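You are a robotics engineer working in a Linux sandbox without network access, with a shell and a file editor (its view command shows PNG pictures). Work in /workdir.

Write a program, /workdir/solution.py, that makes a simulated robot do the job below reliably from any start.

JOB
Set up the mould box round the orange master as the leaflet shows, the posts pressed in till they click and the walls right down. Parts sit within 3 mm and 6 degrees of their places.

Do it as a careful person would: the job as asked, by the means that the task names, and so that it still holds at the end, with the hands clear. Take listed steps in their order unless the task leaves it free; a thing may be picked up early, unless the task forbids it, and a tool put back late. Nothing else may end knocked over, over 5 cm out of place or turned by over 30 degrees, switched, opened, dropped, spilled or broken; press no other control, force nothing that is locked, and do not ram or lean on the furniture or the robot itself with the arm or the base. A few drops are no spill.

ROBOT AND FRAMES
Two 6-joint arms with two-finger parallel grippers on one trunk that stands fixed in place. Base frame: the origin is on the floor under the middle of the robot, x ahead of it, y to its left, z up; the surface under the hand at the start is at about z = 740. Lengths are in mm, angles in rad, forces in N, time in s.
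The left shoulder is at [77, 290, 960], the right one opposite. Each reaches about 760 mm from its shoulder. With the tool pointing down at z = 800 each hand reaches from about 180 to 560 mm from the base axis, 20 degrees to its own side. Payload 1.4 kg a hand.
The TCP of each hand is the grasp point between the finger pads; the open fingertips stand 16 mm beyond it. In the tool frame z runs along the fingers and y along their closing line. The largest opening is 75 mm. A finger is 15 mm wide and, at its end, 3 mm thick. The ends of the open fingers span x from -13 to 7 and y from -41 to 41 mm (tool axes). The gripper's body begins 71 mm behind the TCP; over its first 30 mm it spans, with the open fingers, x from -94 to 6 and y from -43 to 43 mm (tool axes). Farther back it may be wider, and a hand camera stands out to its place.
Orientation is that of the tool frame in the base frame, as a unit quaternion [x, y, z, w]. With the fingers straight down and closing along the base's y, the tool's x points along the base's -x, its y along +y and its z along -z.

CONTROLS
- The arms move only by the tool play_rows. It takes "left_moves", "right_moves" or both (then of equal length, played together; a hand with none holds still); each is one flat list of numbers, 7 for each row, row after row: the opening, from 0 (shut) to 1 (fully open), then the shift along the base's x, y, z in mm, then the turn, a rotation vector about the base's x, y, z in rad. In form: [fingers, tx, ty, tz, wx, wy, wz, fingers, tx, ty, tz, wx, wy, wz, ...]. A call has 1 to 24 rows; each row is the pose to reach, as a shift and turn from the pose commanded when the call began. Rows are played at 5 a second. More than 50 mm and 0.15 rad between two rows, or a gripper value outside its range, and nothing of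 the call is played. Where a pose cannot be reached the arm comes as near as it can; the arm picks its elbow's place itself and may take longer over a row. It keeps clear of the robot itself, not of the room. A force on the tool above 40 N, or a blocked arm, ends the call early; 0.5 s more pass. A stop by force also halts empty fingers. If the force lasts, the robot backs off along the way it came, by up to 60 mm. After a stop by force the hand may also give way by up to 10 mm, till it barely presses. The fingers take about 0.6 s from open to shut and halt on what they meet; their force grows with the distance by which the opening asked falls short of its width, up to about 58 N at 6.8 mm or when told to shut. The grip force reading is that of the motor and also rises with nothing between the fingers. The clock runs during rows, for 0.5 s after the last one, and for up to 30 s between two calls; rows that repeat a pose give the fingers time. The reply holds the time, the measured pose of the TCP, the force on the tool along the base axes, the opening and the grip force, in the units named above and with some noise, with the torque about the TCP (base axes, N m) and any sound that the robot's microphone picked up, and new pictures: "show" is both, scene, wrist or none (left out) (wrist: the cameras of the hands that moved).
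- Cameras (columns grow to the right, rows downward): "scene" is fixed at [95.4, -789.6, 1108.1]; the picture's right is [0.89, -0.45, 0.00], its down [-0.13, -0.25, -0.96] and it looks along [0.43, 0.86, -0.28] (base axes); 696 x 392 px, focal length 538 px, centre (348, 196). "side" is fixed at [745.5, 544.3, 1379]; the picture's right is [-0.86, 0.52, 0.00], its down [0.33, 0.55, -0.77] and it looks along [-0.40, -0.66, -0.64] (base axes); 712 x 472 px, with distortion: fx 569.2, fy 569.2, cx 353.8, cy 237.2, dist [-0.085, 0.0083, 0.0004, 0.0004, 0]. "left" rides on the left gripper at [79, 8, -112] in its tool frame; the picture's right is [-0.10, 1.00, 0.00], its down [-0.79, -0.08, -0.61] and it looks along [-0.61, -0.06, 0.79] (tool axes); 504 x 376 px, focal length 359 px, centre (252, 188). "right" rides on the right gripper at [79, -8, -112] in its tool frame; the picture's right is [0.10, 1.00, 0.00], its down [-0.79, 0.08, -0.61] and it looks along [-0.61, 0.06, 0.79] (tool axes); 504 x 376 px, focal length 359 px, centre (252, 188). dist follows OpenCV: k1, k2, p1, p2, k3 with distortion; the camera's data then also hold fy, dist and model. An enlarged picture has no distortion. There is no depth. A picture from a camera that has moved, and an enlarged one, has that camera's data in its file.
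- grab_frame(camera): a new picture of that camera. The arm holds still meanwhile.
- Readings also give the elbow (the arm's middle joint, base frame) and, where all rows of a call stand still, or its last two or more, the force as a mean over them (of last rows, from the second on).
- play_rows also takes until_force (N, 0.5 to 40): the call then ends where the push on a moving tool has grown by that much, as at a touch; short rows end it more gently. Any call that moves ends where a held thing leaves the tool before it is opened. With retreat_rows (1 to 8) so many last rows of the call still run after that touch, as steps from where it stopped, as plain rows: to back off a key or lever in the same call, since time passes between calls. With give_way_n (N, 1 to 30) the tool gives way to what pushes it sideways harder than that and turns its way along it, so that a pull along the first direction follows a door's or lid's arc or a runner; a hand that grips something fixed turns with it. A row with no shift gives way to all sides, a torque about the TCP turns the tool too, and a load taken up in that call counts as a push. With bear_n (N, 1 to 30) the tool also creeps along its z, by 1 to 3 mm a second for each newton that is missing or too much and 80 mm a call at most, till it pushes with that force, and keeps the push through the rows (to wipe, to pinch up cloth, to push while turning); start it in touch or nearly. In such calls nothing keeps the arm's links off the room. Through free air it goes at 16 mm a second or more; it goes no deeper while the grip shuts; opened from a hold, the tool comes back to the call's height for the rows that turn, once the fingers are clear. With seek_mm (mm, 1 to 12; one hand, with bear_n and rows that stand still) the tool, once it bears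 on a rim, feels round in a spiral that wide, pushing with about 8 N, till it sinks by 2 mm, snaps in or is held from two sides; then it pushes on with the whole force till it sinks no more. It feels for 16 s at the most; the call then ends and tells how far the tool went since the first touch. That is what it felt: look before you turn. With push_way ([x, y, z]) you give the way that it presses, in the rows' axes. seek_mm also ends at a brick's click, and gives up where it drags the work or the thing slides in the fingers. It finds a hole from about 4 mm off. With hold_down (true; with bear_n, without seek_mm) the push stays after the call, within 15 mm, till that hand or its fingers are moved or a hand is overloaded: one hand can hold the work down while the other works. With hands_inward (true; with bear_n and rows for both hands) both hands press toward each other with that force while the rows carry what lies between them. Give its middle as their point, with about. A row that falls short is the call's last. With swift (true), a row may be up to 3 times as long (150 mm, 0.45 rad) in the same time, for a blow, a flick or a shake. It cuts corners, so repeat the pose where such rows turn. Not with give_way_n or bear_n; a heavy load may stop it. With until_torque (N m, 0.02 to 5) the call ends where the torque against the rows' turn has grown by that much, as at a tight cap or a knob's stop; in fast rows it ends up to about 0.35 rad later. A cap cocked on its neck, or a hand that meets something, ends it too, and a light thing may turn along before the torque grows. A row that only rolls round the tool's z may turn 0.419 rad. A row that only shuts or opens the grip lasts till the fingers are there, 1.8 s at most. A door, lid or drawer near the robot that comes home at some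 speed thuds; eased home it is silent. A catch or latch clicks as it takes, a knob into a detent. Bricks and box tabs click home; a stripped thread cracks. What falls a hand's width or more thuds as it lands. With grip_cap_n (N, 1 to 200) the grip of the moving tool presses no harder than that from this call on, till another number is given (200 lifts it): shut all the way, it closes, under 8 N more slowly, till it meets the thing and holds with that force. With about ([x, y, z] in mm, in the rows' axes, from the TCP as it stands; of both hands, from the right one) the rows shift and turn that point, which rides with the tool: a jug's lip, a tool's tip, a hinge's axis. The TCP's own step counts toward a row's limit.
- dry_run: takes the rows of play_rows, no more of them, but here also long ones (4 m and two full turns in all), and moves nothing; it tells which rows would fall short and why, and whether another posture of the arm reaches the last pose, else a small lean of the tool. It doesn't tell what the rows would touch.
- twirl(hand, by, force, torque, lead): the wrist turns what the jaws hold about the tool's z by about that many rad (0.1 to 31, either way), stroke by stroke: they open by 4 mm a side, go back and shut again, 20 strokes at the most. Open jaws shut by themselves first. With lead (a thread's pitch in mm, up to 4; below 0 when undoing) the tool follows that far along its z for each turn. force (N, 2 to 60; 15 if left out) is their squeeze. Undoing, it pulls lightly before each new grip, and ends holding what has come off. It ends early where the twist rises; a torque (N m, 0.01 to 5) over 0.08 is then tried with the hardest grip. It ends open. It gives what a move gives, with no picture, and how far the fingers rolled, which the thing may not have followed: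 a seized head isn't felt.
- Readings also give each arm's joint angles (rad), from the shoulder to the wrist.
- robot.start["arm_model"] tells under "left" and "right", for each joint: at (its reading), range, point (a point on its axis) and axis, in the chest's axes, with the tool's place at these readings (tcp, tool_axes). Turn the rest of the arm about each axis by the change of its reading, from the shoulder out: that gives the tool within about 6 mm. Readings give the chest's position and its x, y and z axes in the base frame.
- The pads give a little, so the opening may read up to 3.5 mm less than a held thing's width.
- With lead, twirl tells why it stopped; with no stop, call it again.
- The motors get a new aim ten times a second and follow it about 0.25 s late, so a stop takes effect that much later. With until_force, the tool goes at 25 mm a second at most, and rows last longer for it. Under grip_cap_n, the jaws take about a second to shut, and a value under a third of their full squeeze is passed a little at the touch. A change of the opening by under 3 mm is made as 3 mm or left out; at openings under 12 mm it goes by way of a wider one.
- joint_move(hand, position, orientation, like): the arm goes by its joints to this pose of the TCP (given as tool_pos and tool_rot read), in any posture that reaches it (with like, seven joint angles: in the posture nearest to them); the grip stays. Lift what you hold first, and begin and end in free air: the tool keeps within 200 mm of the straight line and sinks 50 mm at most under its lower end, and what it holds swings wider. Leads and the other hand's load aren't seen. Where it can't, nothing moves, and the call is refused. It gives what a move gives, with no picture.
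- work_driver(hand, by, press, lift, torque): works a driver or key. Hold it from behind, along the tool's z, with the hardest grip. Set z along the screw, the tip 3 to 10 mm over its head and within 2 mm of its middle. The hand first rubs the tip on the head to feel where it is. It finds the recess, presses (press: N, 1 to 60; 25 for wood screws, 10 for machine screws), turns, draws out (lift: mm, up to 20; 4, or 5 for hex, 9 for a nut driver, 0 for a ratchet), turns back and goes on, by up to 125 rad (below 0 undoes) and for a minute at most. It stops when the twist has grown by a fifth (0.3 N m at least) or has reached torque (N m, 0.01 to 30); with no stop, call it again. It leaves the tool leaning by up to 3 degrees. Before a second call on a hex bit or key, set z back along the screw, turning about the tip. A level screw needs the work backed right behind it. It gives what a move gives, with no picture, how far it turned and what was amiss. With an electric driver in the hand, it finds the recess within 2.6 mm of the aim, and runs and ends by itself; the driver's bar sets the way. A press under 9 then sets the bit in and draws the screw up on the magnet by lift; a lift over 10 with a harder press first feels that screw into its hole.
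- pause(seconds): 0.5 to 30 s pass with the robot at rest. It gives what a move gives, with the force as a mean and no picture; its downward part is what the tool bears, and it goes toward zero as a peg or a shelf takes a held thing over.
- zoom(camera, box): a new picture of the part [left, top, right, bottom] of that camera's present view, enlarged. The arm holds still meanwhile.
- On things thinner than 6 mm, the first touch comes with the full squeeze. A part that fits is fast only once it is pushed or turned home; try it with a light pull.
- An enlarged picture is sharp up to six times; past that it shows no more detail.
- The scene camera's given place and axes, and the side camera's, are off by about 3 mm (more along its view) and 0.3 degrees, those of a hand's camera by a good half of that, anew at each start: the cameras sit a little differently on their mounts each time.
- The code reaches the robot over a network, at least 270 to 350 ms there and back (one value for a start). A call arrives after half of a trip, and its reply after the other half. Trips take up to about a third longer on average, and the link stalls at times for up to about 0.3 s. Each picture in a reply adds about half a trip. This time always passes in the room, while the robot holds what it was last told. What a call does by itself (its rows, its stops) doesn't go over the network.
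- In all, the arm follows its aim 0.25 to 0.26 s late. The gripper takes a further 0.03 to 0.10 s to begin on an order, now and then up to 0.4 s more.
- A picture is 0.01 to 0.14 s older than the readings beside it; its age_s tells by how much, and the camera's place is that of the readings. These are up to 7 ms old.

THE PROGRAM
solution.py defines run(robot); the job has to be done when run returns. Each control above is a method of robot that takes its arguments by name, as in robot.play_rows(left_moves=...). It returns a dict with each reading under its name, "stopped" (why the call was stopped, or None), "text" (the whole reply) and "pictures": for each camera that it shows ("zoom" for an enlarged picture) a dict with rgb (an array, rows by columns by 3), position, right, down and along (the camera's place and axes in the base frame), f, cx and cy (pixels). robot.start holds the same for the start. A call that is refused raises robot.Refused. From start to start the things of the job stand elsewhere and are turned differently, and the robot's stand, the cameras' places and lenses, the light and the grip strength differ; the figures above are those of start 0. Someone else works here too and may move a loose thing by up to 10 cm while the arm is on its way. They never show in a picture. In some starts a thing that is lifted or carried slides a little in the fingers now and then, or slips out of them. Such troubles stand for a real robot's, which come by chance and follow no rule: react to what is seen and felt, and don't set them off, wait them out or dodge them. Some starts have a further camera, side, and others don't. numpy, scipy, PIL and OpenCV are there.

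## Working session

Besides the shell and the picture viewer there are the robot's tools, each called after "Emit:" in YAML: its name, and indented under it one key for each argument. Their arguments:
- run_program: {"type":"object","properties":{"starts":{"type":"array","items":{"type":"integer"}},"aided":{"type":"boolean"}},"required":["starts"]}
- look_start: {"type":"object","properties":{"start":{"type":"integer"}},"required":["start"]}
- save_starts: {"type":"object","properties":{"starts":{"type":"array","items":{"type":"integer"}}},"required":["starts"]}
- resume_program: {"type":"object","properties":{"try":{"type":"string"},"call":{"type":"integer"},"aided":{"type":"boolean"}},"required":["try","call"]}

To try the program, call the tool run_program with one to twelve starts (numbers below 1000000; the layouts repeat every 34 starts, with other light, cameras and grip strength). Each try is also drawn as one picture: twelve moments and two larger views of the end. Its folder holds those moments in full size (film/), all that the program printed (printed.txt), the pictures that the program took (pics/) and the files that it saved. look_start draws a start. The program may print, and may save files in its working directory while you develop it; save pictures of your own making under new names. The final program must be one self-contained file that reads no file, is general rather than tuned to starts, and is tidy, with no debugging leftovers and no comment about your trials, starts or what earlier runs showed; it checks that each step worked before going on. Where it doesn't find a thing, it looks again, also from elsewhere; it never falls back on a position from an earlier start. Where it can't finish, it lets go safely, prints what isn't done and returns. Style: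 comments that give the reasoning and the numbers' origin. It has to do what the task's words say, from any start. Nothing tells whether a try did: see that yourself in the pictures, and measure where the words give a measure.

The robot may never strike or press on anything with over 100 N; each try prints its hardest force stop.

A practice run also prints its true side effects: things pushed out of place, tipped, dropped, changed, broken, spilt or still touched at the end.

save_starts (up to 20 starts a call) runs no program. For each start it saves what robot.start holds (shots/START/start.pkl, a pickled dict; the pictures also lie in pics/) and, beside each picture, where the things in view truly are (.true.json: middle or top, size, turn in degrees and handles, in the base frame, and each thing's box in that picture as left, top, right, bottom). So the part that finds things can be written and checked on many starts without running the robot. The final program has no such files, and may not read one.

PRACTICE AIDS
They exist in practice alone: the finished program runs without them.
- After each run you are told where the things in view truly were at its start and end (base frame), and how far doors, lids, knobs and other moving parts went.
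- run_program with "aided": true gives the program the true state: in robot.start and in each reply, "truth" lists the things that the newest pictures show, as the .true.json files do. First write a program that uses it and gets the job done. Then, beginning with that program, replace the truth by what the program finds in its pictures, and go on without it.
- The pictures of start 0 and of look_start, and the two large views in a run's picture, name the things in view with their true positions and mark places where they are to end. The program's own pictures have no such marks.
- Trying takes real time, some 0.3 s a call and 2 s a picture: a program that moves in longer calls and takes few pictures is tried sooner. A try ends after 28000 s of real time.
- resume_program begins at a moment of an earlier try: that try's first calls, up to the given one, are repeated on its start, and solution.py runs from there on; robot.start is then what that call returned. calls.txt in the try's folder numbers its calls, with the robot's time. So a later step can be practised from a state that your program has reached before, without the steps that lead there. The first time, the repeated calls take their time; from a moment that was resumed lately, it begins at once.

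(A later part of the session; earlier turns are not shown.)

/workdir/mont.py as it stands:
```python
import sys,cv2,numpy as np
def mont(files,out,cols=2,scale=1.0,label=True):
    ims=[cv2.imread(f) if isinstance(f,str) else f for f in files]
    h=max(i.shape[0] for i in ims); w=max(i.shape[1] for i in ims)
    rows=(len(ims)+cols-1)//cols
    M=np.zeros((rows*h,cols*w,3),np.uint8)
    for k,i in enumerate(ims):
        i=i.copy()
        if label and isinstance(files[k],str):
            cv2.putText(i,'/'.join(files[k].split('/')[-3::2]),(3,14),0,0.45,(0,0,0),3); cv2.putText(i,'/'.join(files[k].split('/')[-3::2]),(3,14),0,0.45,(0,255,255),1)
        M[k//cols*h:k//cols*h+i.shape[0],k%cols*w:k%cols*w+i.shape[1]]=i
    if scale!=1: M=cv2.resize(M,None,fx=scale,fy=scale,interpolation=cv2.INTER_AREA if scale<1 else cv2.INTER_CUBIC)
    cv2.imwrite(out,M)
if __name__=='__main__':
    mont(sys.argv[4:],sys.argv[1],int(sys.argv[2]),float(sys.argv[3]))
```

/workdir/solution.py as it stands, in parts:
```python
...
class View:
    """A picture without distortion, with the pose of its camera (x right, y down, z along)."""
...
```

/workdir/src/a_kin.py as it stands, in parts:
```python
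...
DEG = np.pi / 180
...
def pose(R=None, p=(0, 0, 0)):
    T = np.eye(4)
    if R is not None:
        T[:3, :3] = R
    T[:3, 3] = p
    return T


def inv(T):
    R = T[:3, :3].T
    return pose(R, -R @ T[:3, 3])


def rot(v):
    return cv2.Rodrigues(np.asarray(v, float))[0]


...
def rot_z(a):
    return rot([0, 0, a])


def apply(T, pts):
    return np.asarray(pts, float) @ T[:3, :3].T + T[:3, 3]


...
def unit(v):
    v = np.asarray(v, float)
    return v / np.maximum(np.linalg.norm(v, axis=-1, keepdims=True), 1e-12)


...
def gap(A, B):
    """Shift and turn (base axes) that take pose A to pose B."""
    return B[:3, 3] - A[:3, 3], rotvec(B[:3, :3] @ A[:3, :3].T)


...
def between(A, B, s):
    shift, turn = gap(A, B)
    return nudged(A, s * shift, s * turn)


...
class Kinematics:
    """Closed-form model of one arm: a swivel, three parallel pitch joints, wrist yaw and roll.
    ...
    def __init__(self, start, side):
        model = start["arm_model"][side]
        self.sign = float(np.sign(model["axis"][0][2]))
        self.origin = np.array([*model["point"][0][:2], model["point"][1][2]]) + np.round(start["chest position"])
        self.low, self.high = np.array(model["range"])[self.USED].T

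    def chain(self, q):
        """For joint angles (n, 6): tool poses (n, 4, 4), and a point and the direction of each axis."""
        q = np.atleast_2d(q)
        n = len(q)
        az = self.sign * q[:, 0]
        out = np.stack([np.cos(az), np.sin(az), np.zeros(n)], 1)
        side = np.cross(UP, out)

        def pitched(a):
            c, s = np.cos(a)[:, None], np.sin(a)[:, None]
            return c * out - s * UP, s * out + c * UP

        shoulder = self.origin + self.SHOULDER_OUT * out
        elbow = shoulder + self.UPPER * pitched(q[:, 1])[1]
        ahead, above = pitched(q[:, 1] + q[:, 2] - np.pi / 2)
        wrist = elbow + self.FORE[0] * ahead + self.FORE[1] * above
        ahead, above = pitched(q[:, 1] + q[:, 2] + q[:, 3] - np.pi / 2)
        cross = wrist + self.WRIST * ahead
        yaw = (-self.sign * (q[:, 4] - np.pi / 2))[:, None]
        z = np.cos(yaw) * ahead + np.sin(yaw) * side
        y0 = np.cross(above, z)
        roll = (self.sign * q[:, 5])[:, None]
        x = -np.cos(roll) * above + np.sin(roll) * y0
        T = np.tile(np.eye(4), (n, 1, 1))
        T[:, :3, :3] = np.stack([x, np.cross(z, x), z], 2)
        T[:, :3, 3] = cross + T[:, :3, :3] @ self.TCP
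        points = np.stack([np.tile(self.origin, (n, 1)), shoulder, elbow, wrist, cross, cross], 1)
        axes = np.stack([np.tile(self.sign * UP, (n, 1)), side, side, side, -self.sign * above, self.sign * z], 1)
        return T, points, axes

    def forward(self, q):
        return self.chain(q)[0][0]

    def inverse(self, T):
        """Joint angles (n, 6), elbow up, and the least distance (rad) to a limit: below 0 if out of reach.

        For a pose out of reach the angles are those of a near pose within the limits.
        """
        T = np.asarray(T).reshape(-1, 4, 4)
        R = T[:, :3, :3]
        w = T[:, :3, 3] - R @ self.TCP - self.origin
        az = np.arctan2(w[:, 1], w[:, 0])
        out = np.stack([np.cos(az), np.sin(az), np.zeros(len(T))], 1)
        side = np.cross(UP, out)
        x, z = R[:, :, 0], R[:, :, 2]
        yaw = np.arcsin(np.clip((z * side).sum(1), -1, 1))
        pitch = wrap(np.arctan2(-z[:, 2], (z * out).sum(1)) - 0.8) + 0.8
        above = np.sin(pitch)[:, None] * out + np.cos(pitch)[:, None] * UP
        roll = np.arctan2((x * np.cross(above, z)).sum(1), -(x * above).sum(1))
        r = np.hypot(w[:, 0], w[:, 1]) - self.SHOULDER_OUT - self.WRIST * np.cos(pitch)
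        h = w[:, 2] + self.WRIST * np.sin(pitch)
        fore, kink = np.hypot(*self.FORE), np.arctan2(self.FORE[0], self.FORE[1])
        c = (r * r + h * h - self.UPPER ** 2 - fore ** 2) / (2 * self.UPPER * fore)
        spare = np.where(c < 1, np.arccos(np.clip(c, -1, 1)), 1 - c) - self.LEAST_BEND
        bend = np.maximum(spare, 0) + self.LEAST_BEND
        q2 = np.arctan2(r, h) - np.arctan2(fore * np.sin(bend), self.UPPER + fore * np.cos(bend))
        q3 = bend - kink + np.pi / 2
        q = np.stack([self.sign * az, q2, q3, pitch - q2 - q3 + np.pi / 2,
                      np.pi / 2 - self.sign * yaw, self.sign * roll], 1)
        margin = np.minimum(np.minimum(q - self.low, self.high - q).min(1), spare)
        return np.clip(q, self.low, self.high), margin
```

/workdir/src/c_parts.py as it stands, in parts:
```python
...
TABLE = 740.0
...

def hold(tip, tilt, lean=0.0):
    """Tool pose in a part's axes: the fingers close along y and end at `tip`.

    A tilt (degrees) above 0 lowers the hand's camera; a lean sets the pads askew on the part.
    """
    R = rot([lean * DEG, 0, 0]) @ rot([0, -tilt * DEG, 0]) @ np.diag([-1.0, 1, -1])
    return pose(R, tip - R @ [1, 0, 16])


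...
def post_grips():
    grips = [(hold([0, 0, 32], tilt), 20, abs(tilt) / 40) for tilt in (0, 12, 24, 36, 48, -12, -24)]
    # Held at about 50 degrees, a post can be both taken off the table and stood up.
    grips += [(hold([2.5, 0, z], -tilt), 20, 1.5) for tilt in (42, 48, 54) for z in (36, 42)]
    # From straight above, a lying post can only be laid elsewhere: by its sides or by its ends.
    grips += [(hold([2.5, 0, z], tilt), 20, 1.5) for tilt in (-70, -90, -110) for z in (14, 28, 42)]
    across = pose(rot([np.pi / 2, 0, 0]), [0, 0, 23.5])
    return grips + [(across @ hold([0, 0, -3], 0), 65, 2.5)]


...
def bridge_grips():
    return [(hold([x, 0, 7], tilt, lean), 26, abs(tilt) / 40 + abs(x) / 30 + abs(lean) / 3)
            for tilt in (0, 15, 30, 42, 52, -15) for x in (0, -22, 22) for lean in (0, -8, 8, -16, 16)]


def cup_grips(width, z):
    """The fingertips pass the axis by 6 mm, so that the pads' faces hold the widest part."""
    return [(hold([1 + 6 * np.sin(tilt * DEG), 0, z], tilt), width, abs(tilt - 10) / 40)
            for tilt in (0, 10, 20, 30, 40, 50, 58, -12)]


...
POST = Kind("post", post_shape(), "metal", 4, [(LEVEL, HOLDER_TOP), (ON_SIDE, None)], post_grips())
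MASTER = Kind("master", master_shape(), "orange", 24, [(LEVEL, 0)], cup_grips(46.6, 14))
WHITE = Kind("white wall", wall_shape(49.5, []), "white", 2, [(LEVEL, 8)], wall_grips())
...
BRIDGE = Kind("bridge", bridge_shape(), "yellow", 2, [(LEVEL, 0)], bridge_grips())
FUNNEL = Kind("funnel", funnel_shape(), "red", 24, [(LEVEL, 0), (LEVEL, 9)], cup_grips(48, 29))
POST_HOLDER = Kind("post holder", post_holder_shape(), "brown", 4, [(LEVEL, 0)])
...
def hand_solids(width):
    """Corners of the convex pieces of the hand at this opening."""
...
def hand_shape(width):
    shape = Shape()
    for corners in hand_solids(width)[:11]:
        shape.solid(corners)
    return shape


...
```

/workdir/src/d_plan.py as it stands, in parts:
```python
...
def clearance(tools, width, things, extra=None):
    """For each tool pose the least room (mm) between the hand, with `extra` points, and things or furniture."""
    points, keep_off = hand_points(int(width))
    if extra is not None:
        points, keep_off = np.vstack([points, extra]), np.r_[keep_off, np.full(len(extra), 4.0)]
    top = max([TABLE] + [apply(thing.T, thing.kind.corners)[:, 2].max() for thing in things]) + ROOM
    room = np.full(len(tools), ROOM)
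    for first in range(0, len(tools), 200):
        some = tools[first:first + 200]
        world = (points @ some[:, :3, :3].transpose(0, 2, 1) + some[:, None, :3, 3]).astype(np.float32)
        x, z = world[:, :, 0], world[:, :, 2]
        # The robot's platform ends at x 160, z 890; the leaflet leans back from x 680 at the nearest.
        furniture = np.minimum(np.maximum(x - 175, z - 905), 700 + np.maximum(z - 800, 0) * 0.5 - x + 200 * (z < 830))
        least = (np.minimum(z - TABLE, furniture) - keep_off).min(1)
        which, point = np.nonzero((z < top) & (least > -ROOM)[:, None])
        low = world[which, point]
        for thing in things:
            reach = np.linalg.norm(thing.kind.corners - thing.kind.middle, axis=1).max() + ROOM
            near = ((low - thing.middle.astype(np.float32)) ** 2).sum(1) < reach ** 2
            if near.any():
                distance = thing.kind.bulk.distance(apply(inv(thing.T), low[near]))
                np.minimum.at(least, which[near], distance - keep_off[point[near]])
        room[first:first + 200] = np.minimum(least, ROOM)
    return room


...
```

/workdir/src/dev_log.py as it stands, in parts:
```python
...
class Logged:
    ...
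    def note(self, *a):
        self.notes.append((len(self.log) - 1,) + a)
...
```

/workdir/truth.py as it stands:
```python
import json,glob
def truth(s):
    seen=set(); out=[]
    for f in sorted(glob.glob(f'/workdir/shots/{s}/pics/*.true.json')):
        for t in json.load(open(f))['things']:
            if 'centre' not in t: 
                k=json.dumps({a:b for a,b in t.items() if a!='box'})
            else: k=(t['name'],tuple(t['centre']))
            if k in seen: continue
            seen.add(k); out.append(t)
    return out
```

View /workdir/pics/a.png

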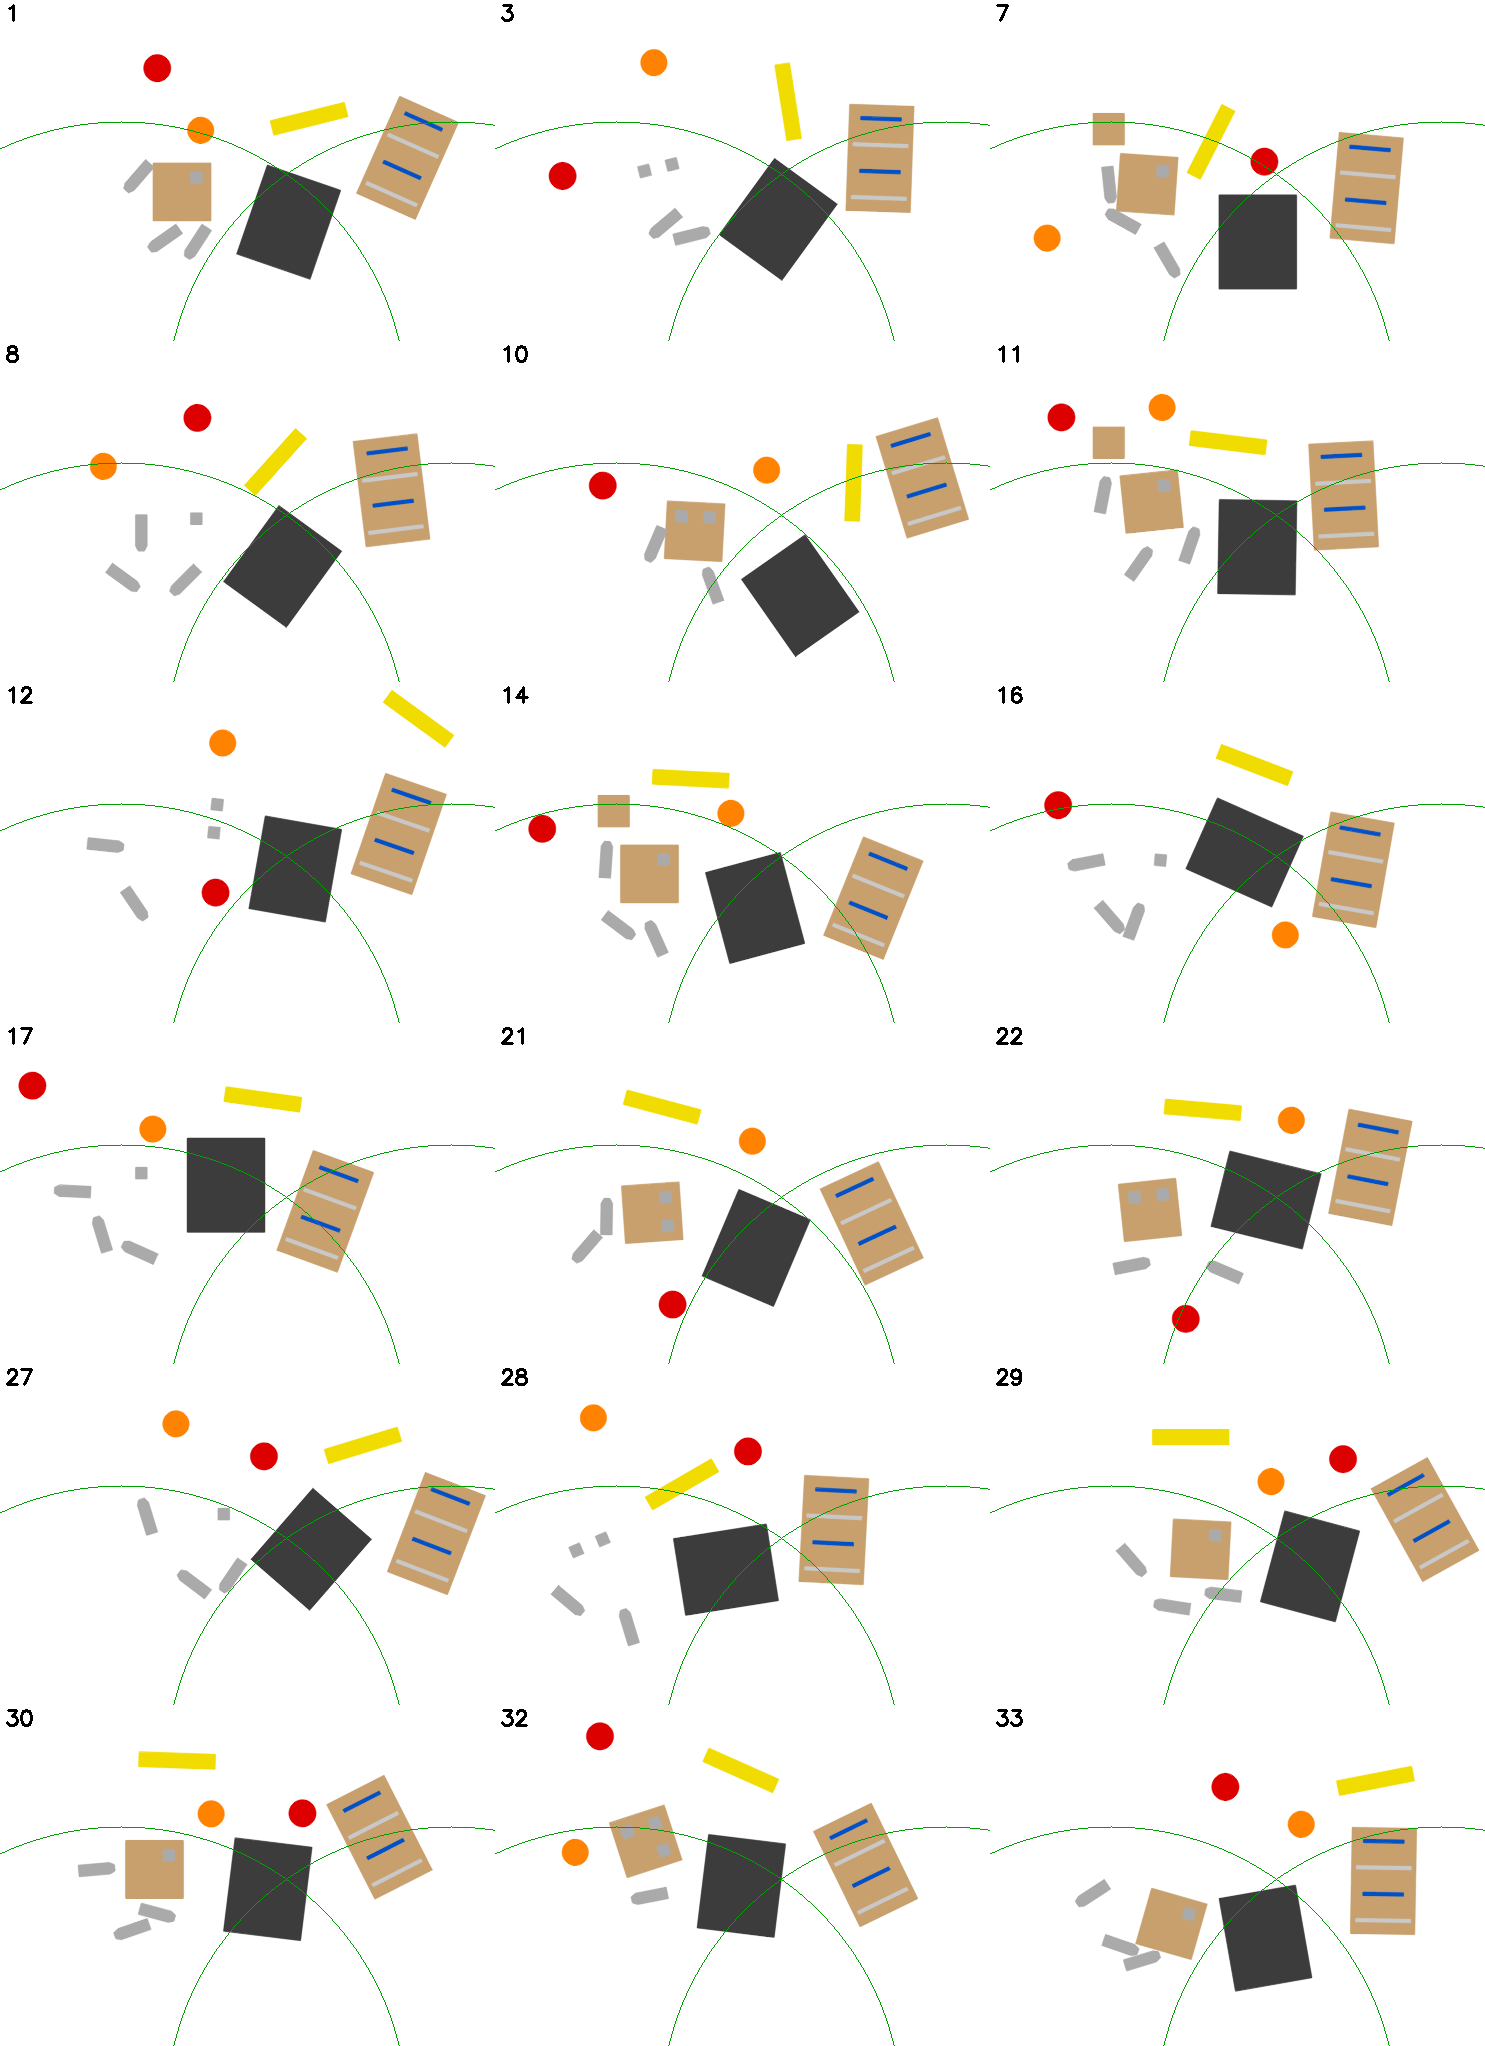

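```bash
cd /workdir && python3 - <<'E'
s=open('src/c_parts.py').read()
s=s.replace('''def hold(tip, tilt, lean=0.0):
    """Tool pose in a part's axes: the fingers close along y and end at `tip`.

    A tilt (degrees) above 0 lowers the hand's camera; a lean sets the pads askew on the part.
    """
    R = rot([lean * DEG, 0, 0]) @ rot([0, -tilt * DEG, 0]) @ np.diag([-1.0, 1, -1])''','''def hold(tip, tilt, lean=0.0, skew=0.0):
    """Tool pose in a part's axes: the fingers close along y and end at `tip`.

    A tilt (degrees) above 0 lowers the hand's camera; lean and skew set the pads askew on the part.
    """
    R = rot_z(skew * DEG) @ rot([lean * DEG, 0, 0]) @ rot([0, -tilt * DEG, 0]) @ np.diag([-1.0, 1, -1])''')
s=s.replace('''    grips += [(hold([2.5, 0, z], tilt), 20, 1.5) for tilt in (-70, -90, -110) for z in (14, 28, 42)]
    across = pose(rot([np.pi / 2, 0, 0]), [0, 0, 23.5])
    return grips + [(across @ hold([0, 0, -3], 0), 65, 2.5)]''','''    grips += [(hold([-2.5 * np.sign(tilt), 0, z], tilt), 20, abs(z - 28) / 20 + abs(abs(tilt) - 90) / 40)
              for tilt in (-70, -90, -110, 70, 90, 110) for z in (8, 18, 28, 38, 48)]
    return grips + [(pose(rot([a, 0, 0]), [0, 0, 23.5]) @ hold([0, 0, -3], 0), 65, 2.5) for a in (-np.pi / 2, np.pi / 2)]''')
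s=s.replace('''    return [(hold([x, 0, 7], tilt, lean), 26, abs(tilt) / 40 + abs(x) / 30 + abs(lean) / 3)
            for tilt in (0, 15, 30, 42, 52, -15) for x in (0, -22, 22) for lean in (0, -8, 8, -16, 16)]''','''    return [(hold([x, 0, 7], tilt, 0, skew), round(26 / np.cos(skew * DEG) + 24 * abs(np.tan(skew * DEG))),
             abs(tilt) / 40 + abs(x) / 30 + abs(skew) / 5)
            for tilt in (0, 15, 30, 42, 50, 57, -15) for x in (0, -22, 22, -50, 50) for skew in (0, -15, 15, -30, 30, -42, 42)]''')
s=s.replace('''def cup_grips(width, z):''','''def cup_grips(width, heights):''').replace('''            for tilt in (0, 10, 20, 30, 40, 50, 58, -12)]''','''            for tilt in (0, 10, 20, 28, 36, 43, 50, 57, -12) for z in heights]''').replace('abs(tilt - 10) / 40)','abs(tilt - 10) / 40 + (z - heights[0]) / 8)').replace('cup_grips(46.6, 14)','cup_grips(46.6, (14, 21))').replace('cup_grips(48, 29)','cup_grips(48, (29, 34))')
open('src/c_parts.py','w').write(s)
s=open('src/d_plan.py').read()
s=s.replace('''        # The robot's platform ends at x 160, z 890; the leaflet leans back from x 680 at the nearest.
        furniture = np.minimum(np.maximum(x - 175, z - 905), 700 + np.maximum(z - 800, 0) * 0.5 - x + 200 * (z < 830))
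        least = (np.minimum(z - TABLE, furniture) - keep_off).min(1)''','''        platform = np.maximum(x - 175, z - 905)       # the robot's own, which ends at x 160, z 890
        least = (np.minimum(z - TABLE, platform) - keep_off).min(1)''')
open('src/d_plan.py','w').write(s)
E
timeout 550 python3 feas.py | sed -E 's/ (po|ma|wh|bl|fu):[1-3][lr]//g'
```

```text
1560
0 [461. -51.] poL:[2|1] poL:[2|1] br:8r 1s
1 [397.  -4.] poL:[1|1] poL:[1|1] poL:[2|1] br:5l 1s
2 [454.  16.] poL:3l poL:4l bl:[inf|1] br:14l 1s
3 [402.   6.] poL:[2|1] poL:4l bl:4r br:7r 1s
4 [468.  41.] poL:4l poL:[1|1] bl:7r br:3l 1s
5 [340. -98.] poL:3l br:5r 1s
6 [481.  24.] poL:4r br:4r 1s
7 [361.  34.] poL:4l poL:[1|1] poL:[4|1] br:2l 1s
8 [391.   7.] poL:[1|1] poL:[1|1] poL:[1|1] bl:[inf|1] br:3l 1s
9 [431.  63.] poL:[1|1] poL:6l br:11l 1s
10 [338. -34.] poL:[4|1] poL:[1|1] bl:[inf|1] br:2r 1s
11 [426.  35.] poL:3l poL:5l poL:[1|1] bl:[inf|1] br:12l 1s
12 [461. -16.] poL:[1|1] poL:[1|1] br:[9|1] 1s
13 [560. -39.] poL:[1|1] poL:[1|1] bl:5r br:12l 1s
14 [390.  48.] poL:[1|1] poL:[1|1] poL:[2|1] br:12l 1s
15 [366.   9.] poL:[2|1] poL:[1|1] br:4r 1s
16 [491.  58.] poL:[1|1] poL:[1|1] poL:[1|1] bl:[1|1] br:[9|1] 1s
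17 [506. 110.] poL:3l poL:3l poL:4l bl:[1|3] br:[15|1] 0s
18 [349.   4.] poL:[1|1] poL:[1|1] br:3l 1s
19 [369. -19.] poL:[1|1] br:8r 1s
20 [469.  10.] poL:[1|1] poL:[1|1] bl:[inf|1] br:3l 1s
21 [392.  46.] poL:[1|1] poL:3l br:12l 1s
22 [479.  19.] poL:4r poL:3l bl:4r br:13l 1s
23 [362.  40.] poL:[1|1] poL:[1|1] br:3r 1s
24 [407. -43.] poL:[2|1] poL:4r br:4l 1s
25 [387. -17.] poL:[1|1] br:3r 1s
26 [377. -11.] poL:[1|1] poL:4r poL:[3|1] br:3l 1s
27 [464. -45.] poL:[1|1] poL:3r poL:4l br:[14|1] 1s
28 [427. 101.] poL:[1|1] poL:[1|1] wh:4l bl:4r br:3l 1s
29 [433. -61.] poL:3r poL:[2|1] poL:[1|1] br:15l 1s
30 [466.  34.] poL:3l poL:[1|1] poL:10l wh:5r bl:[inf|2] br:[15|1] 1s
31 [426. -47.] poL:3r br:3r 1s
32 [472.  73.] poL:[1|1] wh:5l bl:[inf|2] br:[15|1] 1s
33 [377.  20.] poL:[5|1] poL:[1|1] poL:[1|1] br:[13|1] 1s
```

```bash
cd /workdir && df -h . | tail -1 && python3 - <<'E'
s=open('src/a_kin.py').read()
s=s.replace('''        self.low, self.high = np.array(model["range"])[self.USED].T
''','''        self.low, self.high = np.array(model["range"])[self.USED].T
        self.offsets = np.zeros(6)          # true joint angles less their readings
''')
s=s.replace('''        q = np.atleast_2d(q)
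        n = len(q)''','''        q = np.atleast_2d(q) + self.offsets
        n = len(q)''')
s=s.replace('''        spare = np.where(c < 1, np.arccos(np.clip(c, -1, 1)), 1 - c) - self.LEAST_BEND
        bend = np.maximum(spare, 0) + self.LEAST_BEND
''','''        least = self.LEAST_BEND + self.offsets[2]
        spare = np.where(c < 1, np.arccos(np.clip(c, -1, 1)), 1 - c) - least
        bend = np.maximum(spare, 0) + least
''')
s=s.replace('''                      np.pi / 2 - self.sign * yaw, self.sign * roll], 1)
''','''                      np.pi / 2 - self.sign * yaw, self.sign * roll], 1) - self.offsets
''')
s=s.replace('''    def inverse(self, T):''','''    def jacobian(self, q, point):
        """Shift (mm) and turn of a point that rides with the tool, per rad of each joint: (6, 6)."""
        _, points, axes = self.chain(q)
        return np.hstack([np.cross(axes[0], point - points[0]), axes[0]]).T

    def inverse(self, T):''')
open('src/a_kin.py','w').write(s)
E
cat > src/e_arm.py <<'E'


# ---------------------------------------------------------------- moving an arm

class Arm:
    """One arm. Its commands are kept as joint angles, since friction and give are the joints' own."""
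    LAG = np.array([0.3, 0.8, 0.42, 0.35, 0.33, 0.35]) * DEG       # a sliding joint stops this short of its aim
    STIFFNESS = np.array([75, 75, 75, 11, 11, 11]) * 1000.0        # N mm per rad that the aim lies off

    def __init__(self, robot, side):
        self.robot, self.side = robot, side
        self.motors = Kinematics(robot.start, side)     # as the robot reckons
        self.true = Kinematics(robot.start, side)       # with the offsets that the pictures show
        self.solve = self.true.inverse
        self.read(robot.start)
        self.aim, self.aim_known, self.opening = self.q, False, 75.0
        read_tool = pose(Rotation.from_quat(robot.start[side + "_tool_rot"]).as_matrix(), robot.start[side + "_tool_pos"])
        self.given_mount = self.mount = inv(read_tool) @ View(robot.start["pictures"][side]).pose
        self.held = self.in_hand = None

    def read(self, reply):
        self.q = np.array(reply[self.side + "_joint angles"])[Kinematics.USED]
        self.width = reply[self.side + "_gripper_width"]
        self.reply = reply

    @property
    def tool(self):
        return self.true.forward(self.q)

    def play(self, aims, **options):
        """Plays joint aims, one a row; steps over the limit for a row are split."""
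        rows = []
        for a, b in zip([self.aim, *aims], aims):
            shift, turn = gap(self.motors.forward(a), self.motors.forward(b))
            n = 1 + int(max(np.linalg.norm(shift) / 46, np.linalg.norm(turn) / 0.14))
            rows += list(np.linspace(a, b, n + 1)[1:])
        for first in range(0, len(rows), 24):
            start, some = self.motors.forward(self.aim), rows[first:first + 24]
            moves = [float(v) for T in self.motors.chain(some)[0] for v in np.r_[self.opening / 75, np.r_[gap(start, T)]]]
            self.read(self.robot.play_rows(**{self.side + "_moves": moves}, **options))
            if self.reply["stopped"]:
                # The robot has set its own aim near where the arm stands.
                self.aim, self.aim_known = self.q, False
                return False
            self.aim = some[-1]
        return True

    def take_aim(self):
        """In free air: rows are relative to the robot's aim, which only joint_move sets outright."""
        T = self.motors.forward(self.aim)
        try:
            self.read(self.robot.joint_move(hand=self.side, position=T[:3, 3].tolist(),
                                            orientation=Rotation.from_matrix(T[:3, :3]).as_quat().tolist(),
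                                            like=np.insert(self.aim, 2, 0).tolist()))
            self.aim_known = True
        except self.robot.Refused:
            pass

    def follow(self, path, step=40.0, **options):
        """Goes along joint angles (n, 6) at about `step` mm a row, each aim led by its joint's lag."""
        path = np.vstack([self.q, path])
        tools = self.true.chain(path)[0]
        turns = np.linalg.norm(np.diff(path, axis=0), axis=1)
        way = np.r_[0, np.cumsum(np.maximum(np.linalg.norm(np.diff(tools[:, :3, 3], axis=0), axis=1), 300 * turns) + 1e-6)]
        n = int(np.ceil(way[-1] / step)) + 2
        speed = np.minimum(np.minimum(np.arange(n) + 1, n - np.arange(n)), 3.0)
        stops = np.r_[0, np.cumsum(speed)] * way[-1] / speed.sum()
        rows = np.stack([np.interp(stops, way, joint) for joint in path.T], 1)
        aims, lead, turned = [], np.zeros(6), rows[0]
        for row in rows[1:]:
            # A joint that has hardly anywhere to go is left sticking where it is.
            going = np.abs(row - turned) > 0.15 * DEG
            lead, turned = np.where(going, np.sign(row - turned) * self.LAG, lead), np.where(going, row, turned)
            aims.append(row + lead)
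        return self.play(aims, **options)

    def line(self, start, end):
        """Joint angles along the straight way between two tool poses."""
        return self.solve([between(start, end, s) for s in np.linspace(0, 1, 9)[1:]])[0]

    def straight(self, goal, step=20.0, **options):
        return self.follow(self.line(self.tool, goal), step, **options)

    def lowest(self, tools):
        """How high the hand and what it holds are at their lowest, over the table or the robot's platform."""
        points = np.vstack(hand_solids(self.opening) + ([apply(self.in_hand, self.held.kind.corners)] if self.held else []))
        world = points @ tools[:, :3, :3].transpose(0, 2, 1) + tools[:, None, :3, 3]
        return (world[:, :, 2] - 70 * np.clip((195 - world[:, :, 0]) / 20, 0, 1)).min(1)

    def lifted(self, q, height):
        """The same postures, raised as far as needed to clear a height; at full reach they come inward."""
        tools = self.true.chain(q)[0]
        for _ in range(3):
            tools[:, 2, 3] += np.maximum(height - self.lowest(self.true.chain(q)[0]), 0)
            q = self.solve(tools)[0]
        return q

    def travel(self, goal, height, **options):
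        """Up to a height that clears the things, across by the joints, and down to the goal."""
        if not self.aim_known:
            self.straight(self.true.forward(self.lifted(self.q, height)))
            self.take_aim()
        across = self.lifted(np.linspace(*self.lifted(np.vstack([self.q, self.solve(goal)[0]]), height), 25), height)
        first, last = self.true.chain(across[[0, -1]])[0]
        return self.follow(np.vstack([self.line(self.tool, first), across, self.line(last, goal)]), **options)

    def grip(self, opening, **options):
        self.opening = opening
        return self.play([self.aim], **options)

    def facing(self, target, distance, azimuth, slant, roll=0.0):
        """Tool pose that shows the target clear of the fingers, looking toward `azimuth`, `slant` off the vertical."""
        ray = unit(self.mount[:3, :3] @ [0, -0.24, 1])        # the middle of the picture's upper half
        R = rot_z(azimuth) @ rot([0, np.arcsin(-ray[0]) - slant, 0]) @ np.diag([-1.0, 1, -1]) @ rot(roll * ray)
        return pose(R, target - R @ (self.mount[:3, 3] + distance * ray))

    def bearing(self, point):
        return np.arctan2(*(point - self.true.origin)[1::-1])

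    def view(self, picture):
        """The picture, with the camera where it truly is."""
        view = View(picture)
        view.q = self.motors.inverse(view.pose @ inv(self.given_mount))[0][0]
        view.tool = self.true.forward(view.q)
        view.pose = view.tool @ self.mount
        view.covers = [(hand_shape(round(self.width)), view.tool, 1.5)]
        return view

    def picture(self):
        return self.view(self.robot.grab_frame(camera=self.side)["pictures"][self.side])
E
cat > exp5.py <<'E'
WALL_LIMIT = 200
def run(robot):
    arms = [Arm(robot, "left"), Arm(robot, "right")]
    plate = [t for t in robot.start["truth"] if t["name"] == "mould base plate"][0]
    c = np.array(plate["centre"]); c[2] = 756
    def park(a): a.travel(pose(rot_z(0.4 * a.true.sign) @ np.diag([-1.0, 1, -1]), [290, 440 * np.sign(a.true.origin[1]), 960]), 870)
    for a in arms: print(a.side, a.true.sign)
    arms[1].travel(pose(rot_z(-0.5) @ np.diag([-1.0, 1, -1]), [290, -440, 960]), 870)
    for a, ys in zip(arms, ((130, 350), (-50, -250))):
        for dist, daz, slant, roll in ((290, 0, 25, 0), (250, 35, 35, 15), (250, -35, 35, -15), (260, 0, 52, 0), (250, 0, 15, 60), (250, 0, 15, -60), (330, 0, 35, 0)):
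            for more in range(0, 40, 5):
                T = a.facing(c, dist, a.bearing(c) + daz * DEG, (slant + more) * DEG, roll * DEG)
                if a.solve(T)[1][0] > 0.05: break
            a.travel(T, 860); robot.note("lag", a.side, a.solve(T)[0][0], a.q.copy(), a.aim.copy()); a.picture(); robot.note("cal", a.side, more)
        for y, xs in zip(ys, ((330, 490, 650), (650, 490, 330))):
            for x in xs:
                p = np.array([x, y, 740.0])
                for slant in range(5, 70, 5):
                    T = a.facing(p, 340, a.bearing(p), slant * DEG)
                    if a.solve(T)[1][0] > 0.05: break
                a.travel(T, 860); robot.note("lag", a.side, a.solve(T)[0][0], a.q.copy(), a.aim.copy()); a.picture(); robot.note("survey", a.side, slant)
        s = np.sign(a.true.origin[1])
        a.travel(pose(rot_z(0.5 * s) @ np.diag([-1.0, 1, -1]), [290, 440 * s, 960]), 870)
E
cat > build.sh <<'E'
#!/bin/sh
# build.sh [extra files...]: development build with the logging wrapper
cd /workdir && cat src/[a-z]_*.py "$@" src/dev_log.py > solution.py && python3 -m py_compile solution.py
E
chmod +x build.sh; ./build.sh exp5.py
```

```text
/dev/vda        252G  1.6G   80G   2% /
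```

Emit:
run_program:
  starts: [34]
  aided: true

```text
start 34: the program ran to its end; ended at 105 s after 61 calls; force stops 0; side effects: none; picture: runs/008_start34/film.png
truly, at the start (base frame, mm): mould base plate middle [461.0, -50.0, 752.0], turned -92.0 degrees; fluted master model middle [327.0, -1.0, 756.0], turned 113.0 degrees; long white wall middle [392.0, -241.0, 774.0], turned -111.0 degrees; notched blue wall middle [437.0, -258.0, 774.0], turned -111.0 degrees; long white wall middle [482.0, -275.0, 774.0], turned -111.0 degrees; notched blue wall middle [527.0, -292.0, 774.0], turned -111.0 degrees; yellow bridge bar middle [613.0, -78.0, 749.0], turned -94.0 degrees; red pouring funnel middle [602.0, 69.0, 763.0], turned 129.0 degrees; slotted corner post middle [388.0, 218.0, 750.0], turned -18.0 degrees; slotted corner post middle [336.0, 132.0, 750.0], turned 48.0 degrees; slotted corner post middle [443.0, 153.0, 783.0], turned -100.0 degrees; slotted corner post middle [434.0, 102.0, 783.0], turned -100.0 degrees; post holder middle [413.0, 131.0, 750.0], turned -100.0 degrees; wall holder middle [460.0, -266.0, 750.0], turned -111.0 degrees; funnel holder middle [566.0, 205.0, 752.0], turned -90.0 degrees; small orange stud middle [441.0, -428.0, 760.0], turned -90.0 degrees
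truly, at the end (base frame, mm): mould base plate middle [461.0, -50.0, 752.0], turned -92.0 degrees; fluted master model middle [327.0, -1.0, 756.0], turned 113.0 degrees; long white wall middle [392.0, -241.0, 774.0], turned -111.0 degrees; notched blue wall middle [437.0, -258.0, 774.0], turned -111.0 degrees; long white wall middle [482.0, -275.0, 774.0], turned -111.0 degrees; notched blue wall middle [527.0, -292.0, 774.0], turned -111.0 degrees; yellow bridge bar middle [613.0, -78.0, 749.0], turned -94.0 degrees; red pouring funnel middle [602.0, 69.0, 763.0], turned 129.0 degrees; slotted corner post middle [388.0, 218.0, 750.0], turned -18.0 degrees; slotted corner post middle [336.0, 132.0, 750.0], turned 48.0 degrees; slotted corner post middle [443.0, 153.0, 783.0], turned -100.0 degrees; slotted corner post middle [434.0, 102.0, 783.0], turned -100.0 degrees; small orange stud middle [441.0, -428.0, 760.0], turned -90.0 degrees; large teal stud middle [441.0, -470.0, 760.0], turned -90.0 degrees; small orange stud middle [441.0, -512.0, 760.0], turned -90.0 degrees; stud holder middle [462.0, -470.0, 749.0], turned -90.0 degrees
left -1.0
right 1.0
cpu 1 s, wall 26 s, 61 calls {'play_rows': [33, 17.0], 'joint_move': [2, 0.4], 'grab_frame': [26, 8.0]}
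```

```bash
cd /workdir && python3 mont.py pics/a.png 5 0.6 $(ls runs/008_start34/pics/*.png | grep -v /000_); python3 - <<'E'
import pickle,numpy as np
np.set_printoptions(precision=2,suppress=True,linewidth=200)
D=pickle.load(open('/workdir/runs/008_start34/log.pkl','rb'))
for n in D['notes']:
    if n[1]=='lag': print(n[2],'err',np.degrees(n[4]-n[3]),'lead',np.degrees(n[5]-n[3]),end=' ')
    else: print(n[1:])
print([ (l[2]['text']) for l in D['log'] if l[0]=='joint_move'][0])
print([ (l[2]['truth'][:1]) for l in D['log'] if l[0]=='grab_frame'][0])
E
ls runs/008_start34/pics | head -20
```

```text
left err [ 0.07  0.01  0.08 -0.16  0.    0.26] lead [-0.3   0.8  -0.42 -0.35 -0.33 -0.35] ('cal', 'left', 10)
left err [ 0.01  0.01  0.03  0.01 -0.16  0.02] lead [ 0.3  -0.8   0.42 -0.35  0.33  0.35] ('cal', 'left', 5)
left err [-0.04  0.34 -0.35  0.31  0.39  0.12] lead [-0.3   0.8   0.42 -0.35 -0.33 -0.35] ('cal', 'left', 5)
left err [-0.13 -0.77  0.01  0.32 -0.05 -0.38] lead [ 0.3   0.8   0.42 -0.35  0.33  0.35] ('cal', 'left', 0)
left err [ 0.03 -0.03 -0.58  0.5  -0.4   0.  ] lead [ 0.3   0.8   0.42 -0.35  0.33 -0.35] ('cal', 'left', 10)
left err [-0.03  0.09 -0.11 -0.05  0.26  0.25] lead [-0.3  -0.8   0.42 -0.35 -0.33  0.35] ('cal', 'left', 10)
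left err [ 0.07 -0.38  0.89 -0.59  0.04 -0.03] lead [ 0.3  -0.8   0.42 -0.35  0.33 -0.35] ('cal', 'left', 0)
left err [ 0.08 -0.35  0.69 -0.3   0.24 -0.05] lead [-0.3  -0.8   0.42  0.35  0.33 -0.35] ('survey', 'left', 15)
left err [ 0.09  0.22 -0.15  0.05 -0.09  0.17] lead [-0.3   0.8  -0.42  0.   -0.33  0.35] ('survey', 'left', 25)
left err [-0.01  0.86 -1.66  1.09  0.22  0.16] lead [-0.3   0.8  -0.42 -0.35  0.    0.  ] ('survey', 'left', 40)
left err [-0.03  0.44 -0.15 -0.06 -0.06 -0.21] lead [-0.3  -0.8   0.42 -0.35 -0.33 -0.35] ('survey', 'left', 40)
left err [-0.06  0.08  0.1  -0.11  0.2  -0.05] lead [-0.3  -0.8   0.42  0.35  0.33 -0.  ] ('survey', 'left', 25)
left err [ 0.07 -0.4   0.6  -0.35  0.03  0.09] lead [-0.3  -0.8   0.42  0.35  0.    0.  ] ('survey', 'left', 10)
right err [ 0.12  0.18 -0.85  0.66 -0.38  0.32] lead [ 0.3   0.8  -0.42  0.35 -0.33  0.35] ('cal', 'right', 0)
right err [-0.23 -0.35  0.38  0.08  0.01 -0.22] lead [-0.3   0.8   0.42 -0.35 -0.33 -0.35] ('cal', 'right', 0)
right err [-0.05 -0.46  0.4   0.   -0.22 -0.15] lead [ 0.3   0.8   0.42 -0.35  0.33  0.35] ('cal', 'right', 0)
right err [ 0.13 -0.06 -0.09  0.34  0.3   0.22] lead [-0.3   0.8   0.42 -0.35 -0.33 -0.35] ('cal', 'right', 0)
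right err [-0.02 -0.11  0.66 -0.33  0.22  0.19] lead [-0.3   0.8   0.42 -0.35 -0.33  0.35] ('cal', 'right', 0)
right err [-0.25  0.1  -0.63  0.2  -0.03 -0.38] lead [ 0.3   0.8   0.42 -0.35  0.33 -0.35] ('cal', 'right', 0)
right err [-0.07  0.42 -0.51  0.34 -0.13  0.05] lead [-0.3  -0.8   0.42 -0.35 -0.33  0.35] ('cal', 'right', 0)
right err [-0.02  0.2   0.09 -0.21  0.06 -0.14] lead [ 0.3   0.8  -0.42  0.35  0.33  0.  ] ('survey', 'right', 15)
right err [ 0.17  0.27 -0.34  0.66 -0.03  0.2 ] lead [-0.3   0.8  -0.42 -0.35 -0.33  0.35] ('survey', 'right', 30)
right err [-0.2   0.21 -0.62  0.69  0.13  0.09] lead [-0.3   0.8  -0.42 -0.35  0.   -0.  ] ('survey', 'right', 45)
right err [-0.28  0.09  0.55 -0.54  0.19 -0.16] lead [-0.3  -0.8   0.42  0.35  0.    0.  ] ('survey', 'right', 40)
right err [-0.07  0.52 -0.77  0.13  0.02 -0.14] lead [ 0.3  -0.8   0.42  0.35  0.    0.  ] ('survey', 'right', 25)
right err [ 0.46  0.61 -0.64 -0.3   0.07  0.21] lead [ 0.3  -0.8   0.42  0.35  0.33  0.  ] ('survey', 'right', 10)
time: 2.3
left_tool_pos: [266.8, 63.4, 958.7]
left_tool_rot: [0.002, 1.0, 0.0, 0.004]
left_wrist_force: [-0.5, -1.1, 0.2]
left_wrist_torque: [0.0, -0.02, 0.0]
left_gripper_width: 75.1
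left_finger_force: 0.0
left_joint angles: [0.759, 0.274, 0.0, 1.595, 1.265, 1.578, 0.757]
left_elbow: [126.0, 237.0, 1214.0]
right_tool_pos: [291.5, -163.6, 1026.4]
right_tool_rot: [0.0, 1.0, 0.004, 0.003]
right_wrist_force: [1.1, -0.4, -0.3]
right_wrist_torque: [-0.01, 0.0, 0.03]
right_gripper_width: 75.1
right_finger_force: 0.0
right_joint angles: [0.456, 0.141, 0.0, 1.487, 1.504, 1.564, 0.456]
right_elbow: [111.0, -275.0, 1220.9]
chest position: [-0.0, 0.1, 959.9]
chest axes: [[1.0, 0.0, 0.0], [0.0, 1.0, 0.0], [0.0, 0.0, 1.0]]
[{'name': 'mould base plate', 'centre': [461.0, -50.0, 752.0], 'size': [170.0, 140.0, 24.0], 'yaw': -92.0, 'tilt': 0, 'foot_top_z': [740.0, 764.0]}]
000_left.json
000_left.png
000_right.json
000_right.png
000_scene.json
000_scene.png
000_side.json
000_side.png
009_left.json
009_left.png
011_left.json
011_left.png
014_left.json
014_left.png
016_left.json
016_left.png
019_left.json
019_left.png
023_left.json
023_left.png
```

View /workdir/pics/a.png

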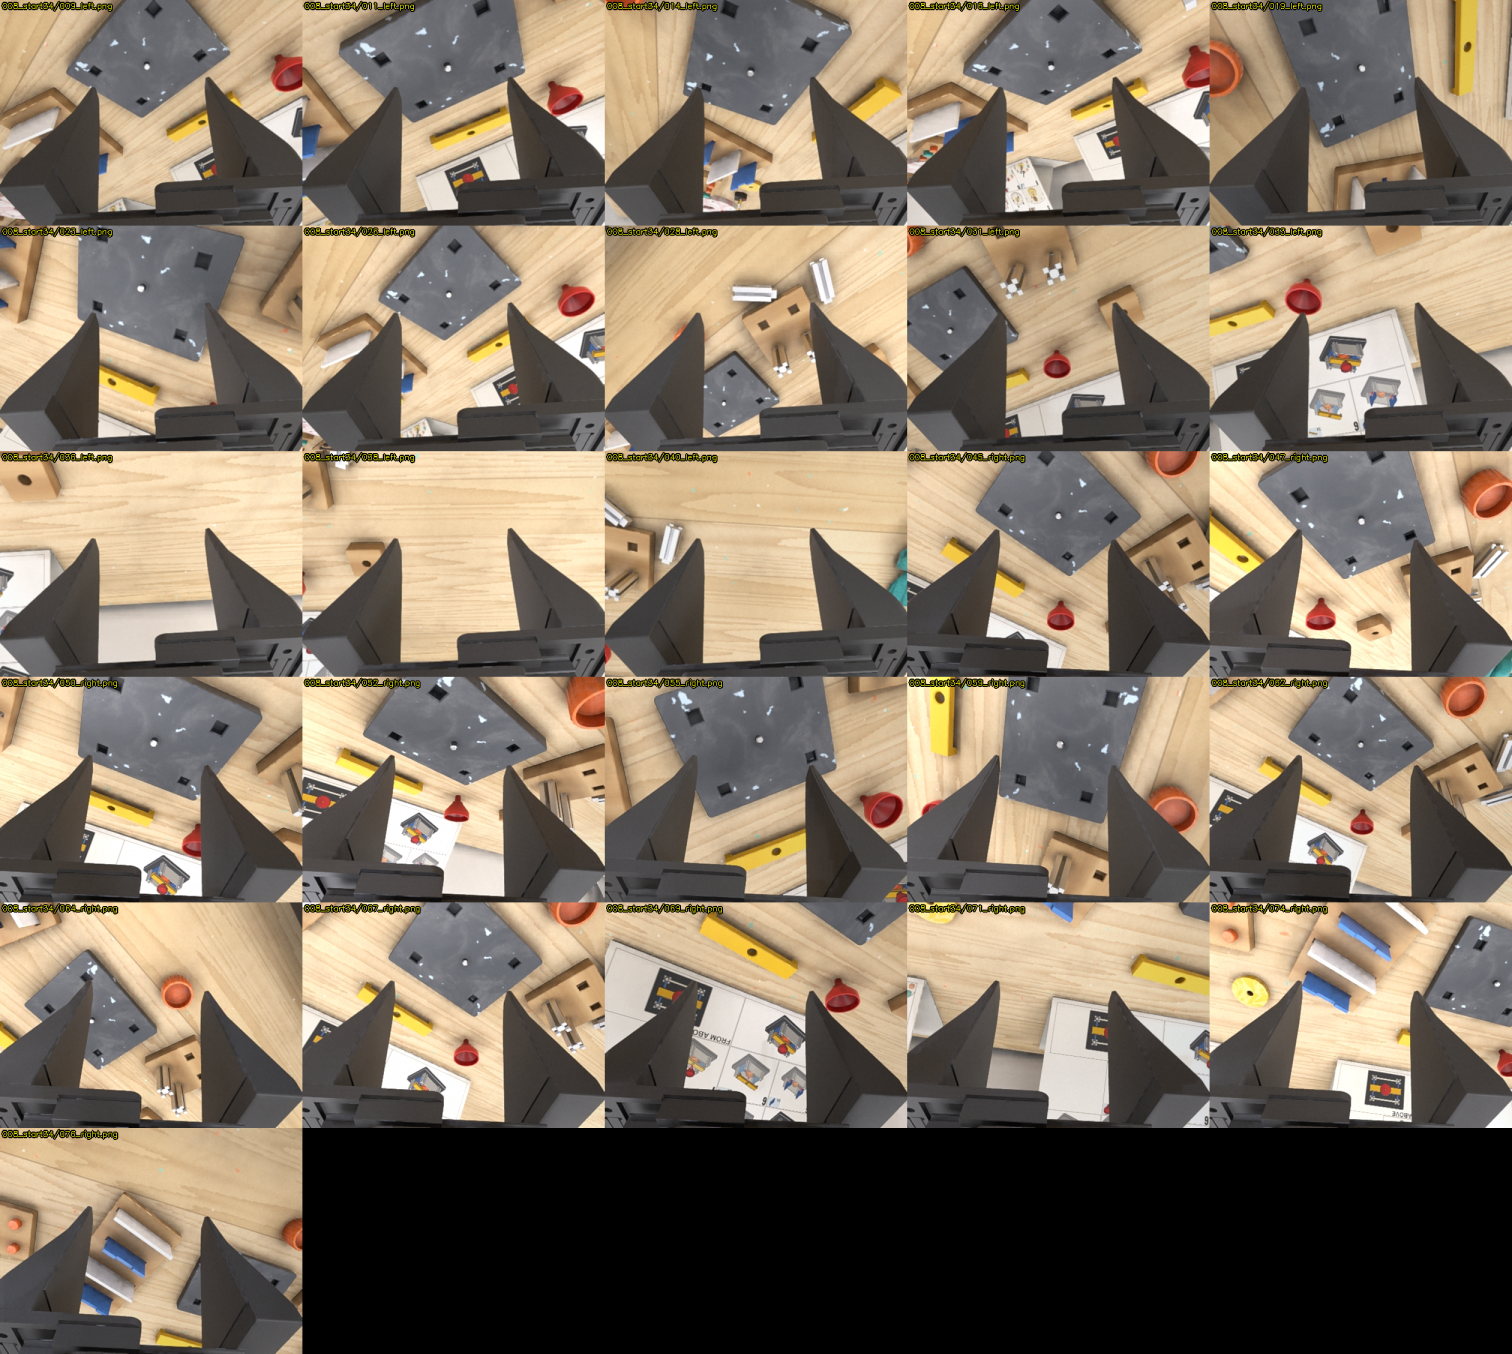

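```bash
cd /workdir && sed -i 's/        return self.play(aims, \*\*options)/        return self.play(aims + aims[-1:] * 2, **options)      # the arm needs 0.9 s to come to rest/' src/e_arm.py && sed -i '/print(a.side, a.true.sign)/d' exp5.py && ./build.sh exp5.py
```

```text
(no output)
```

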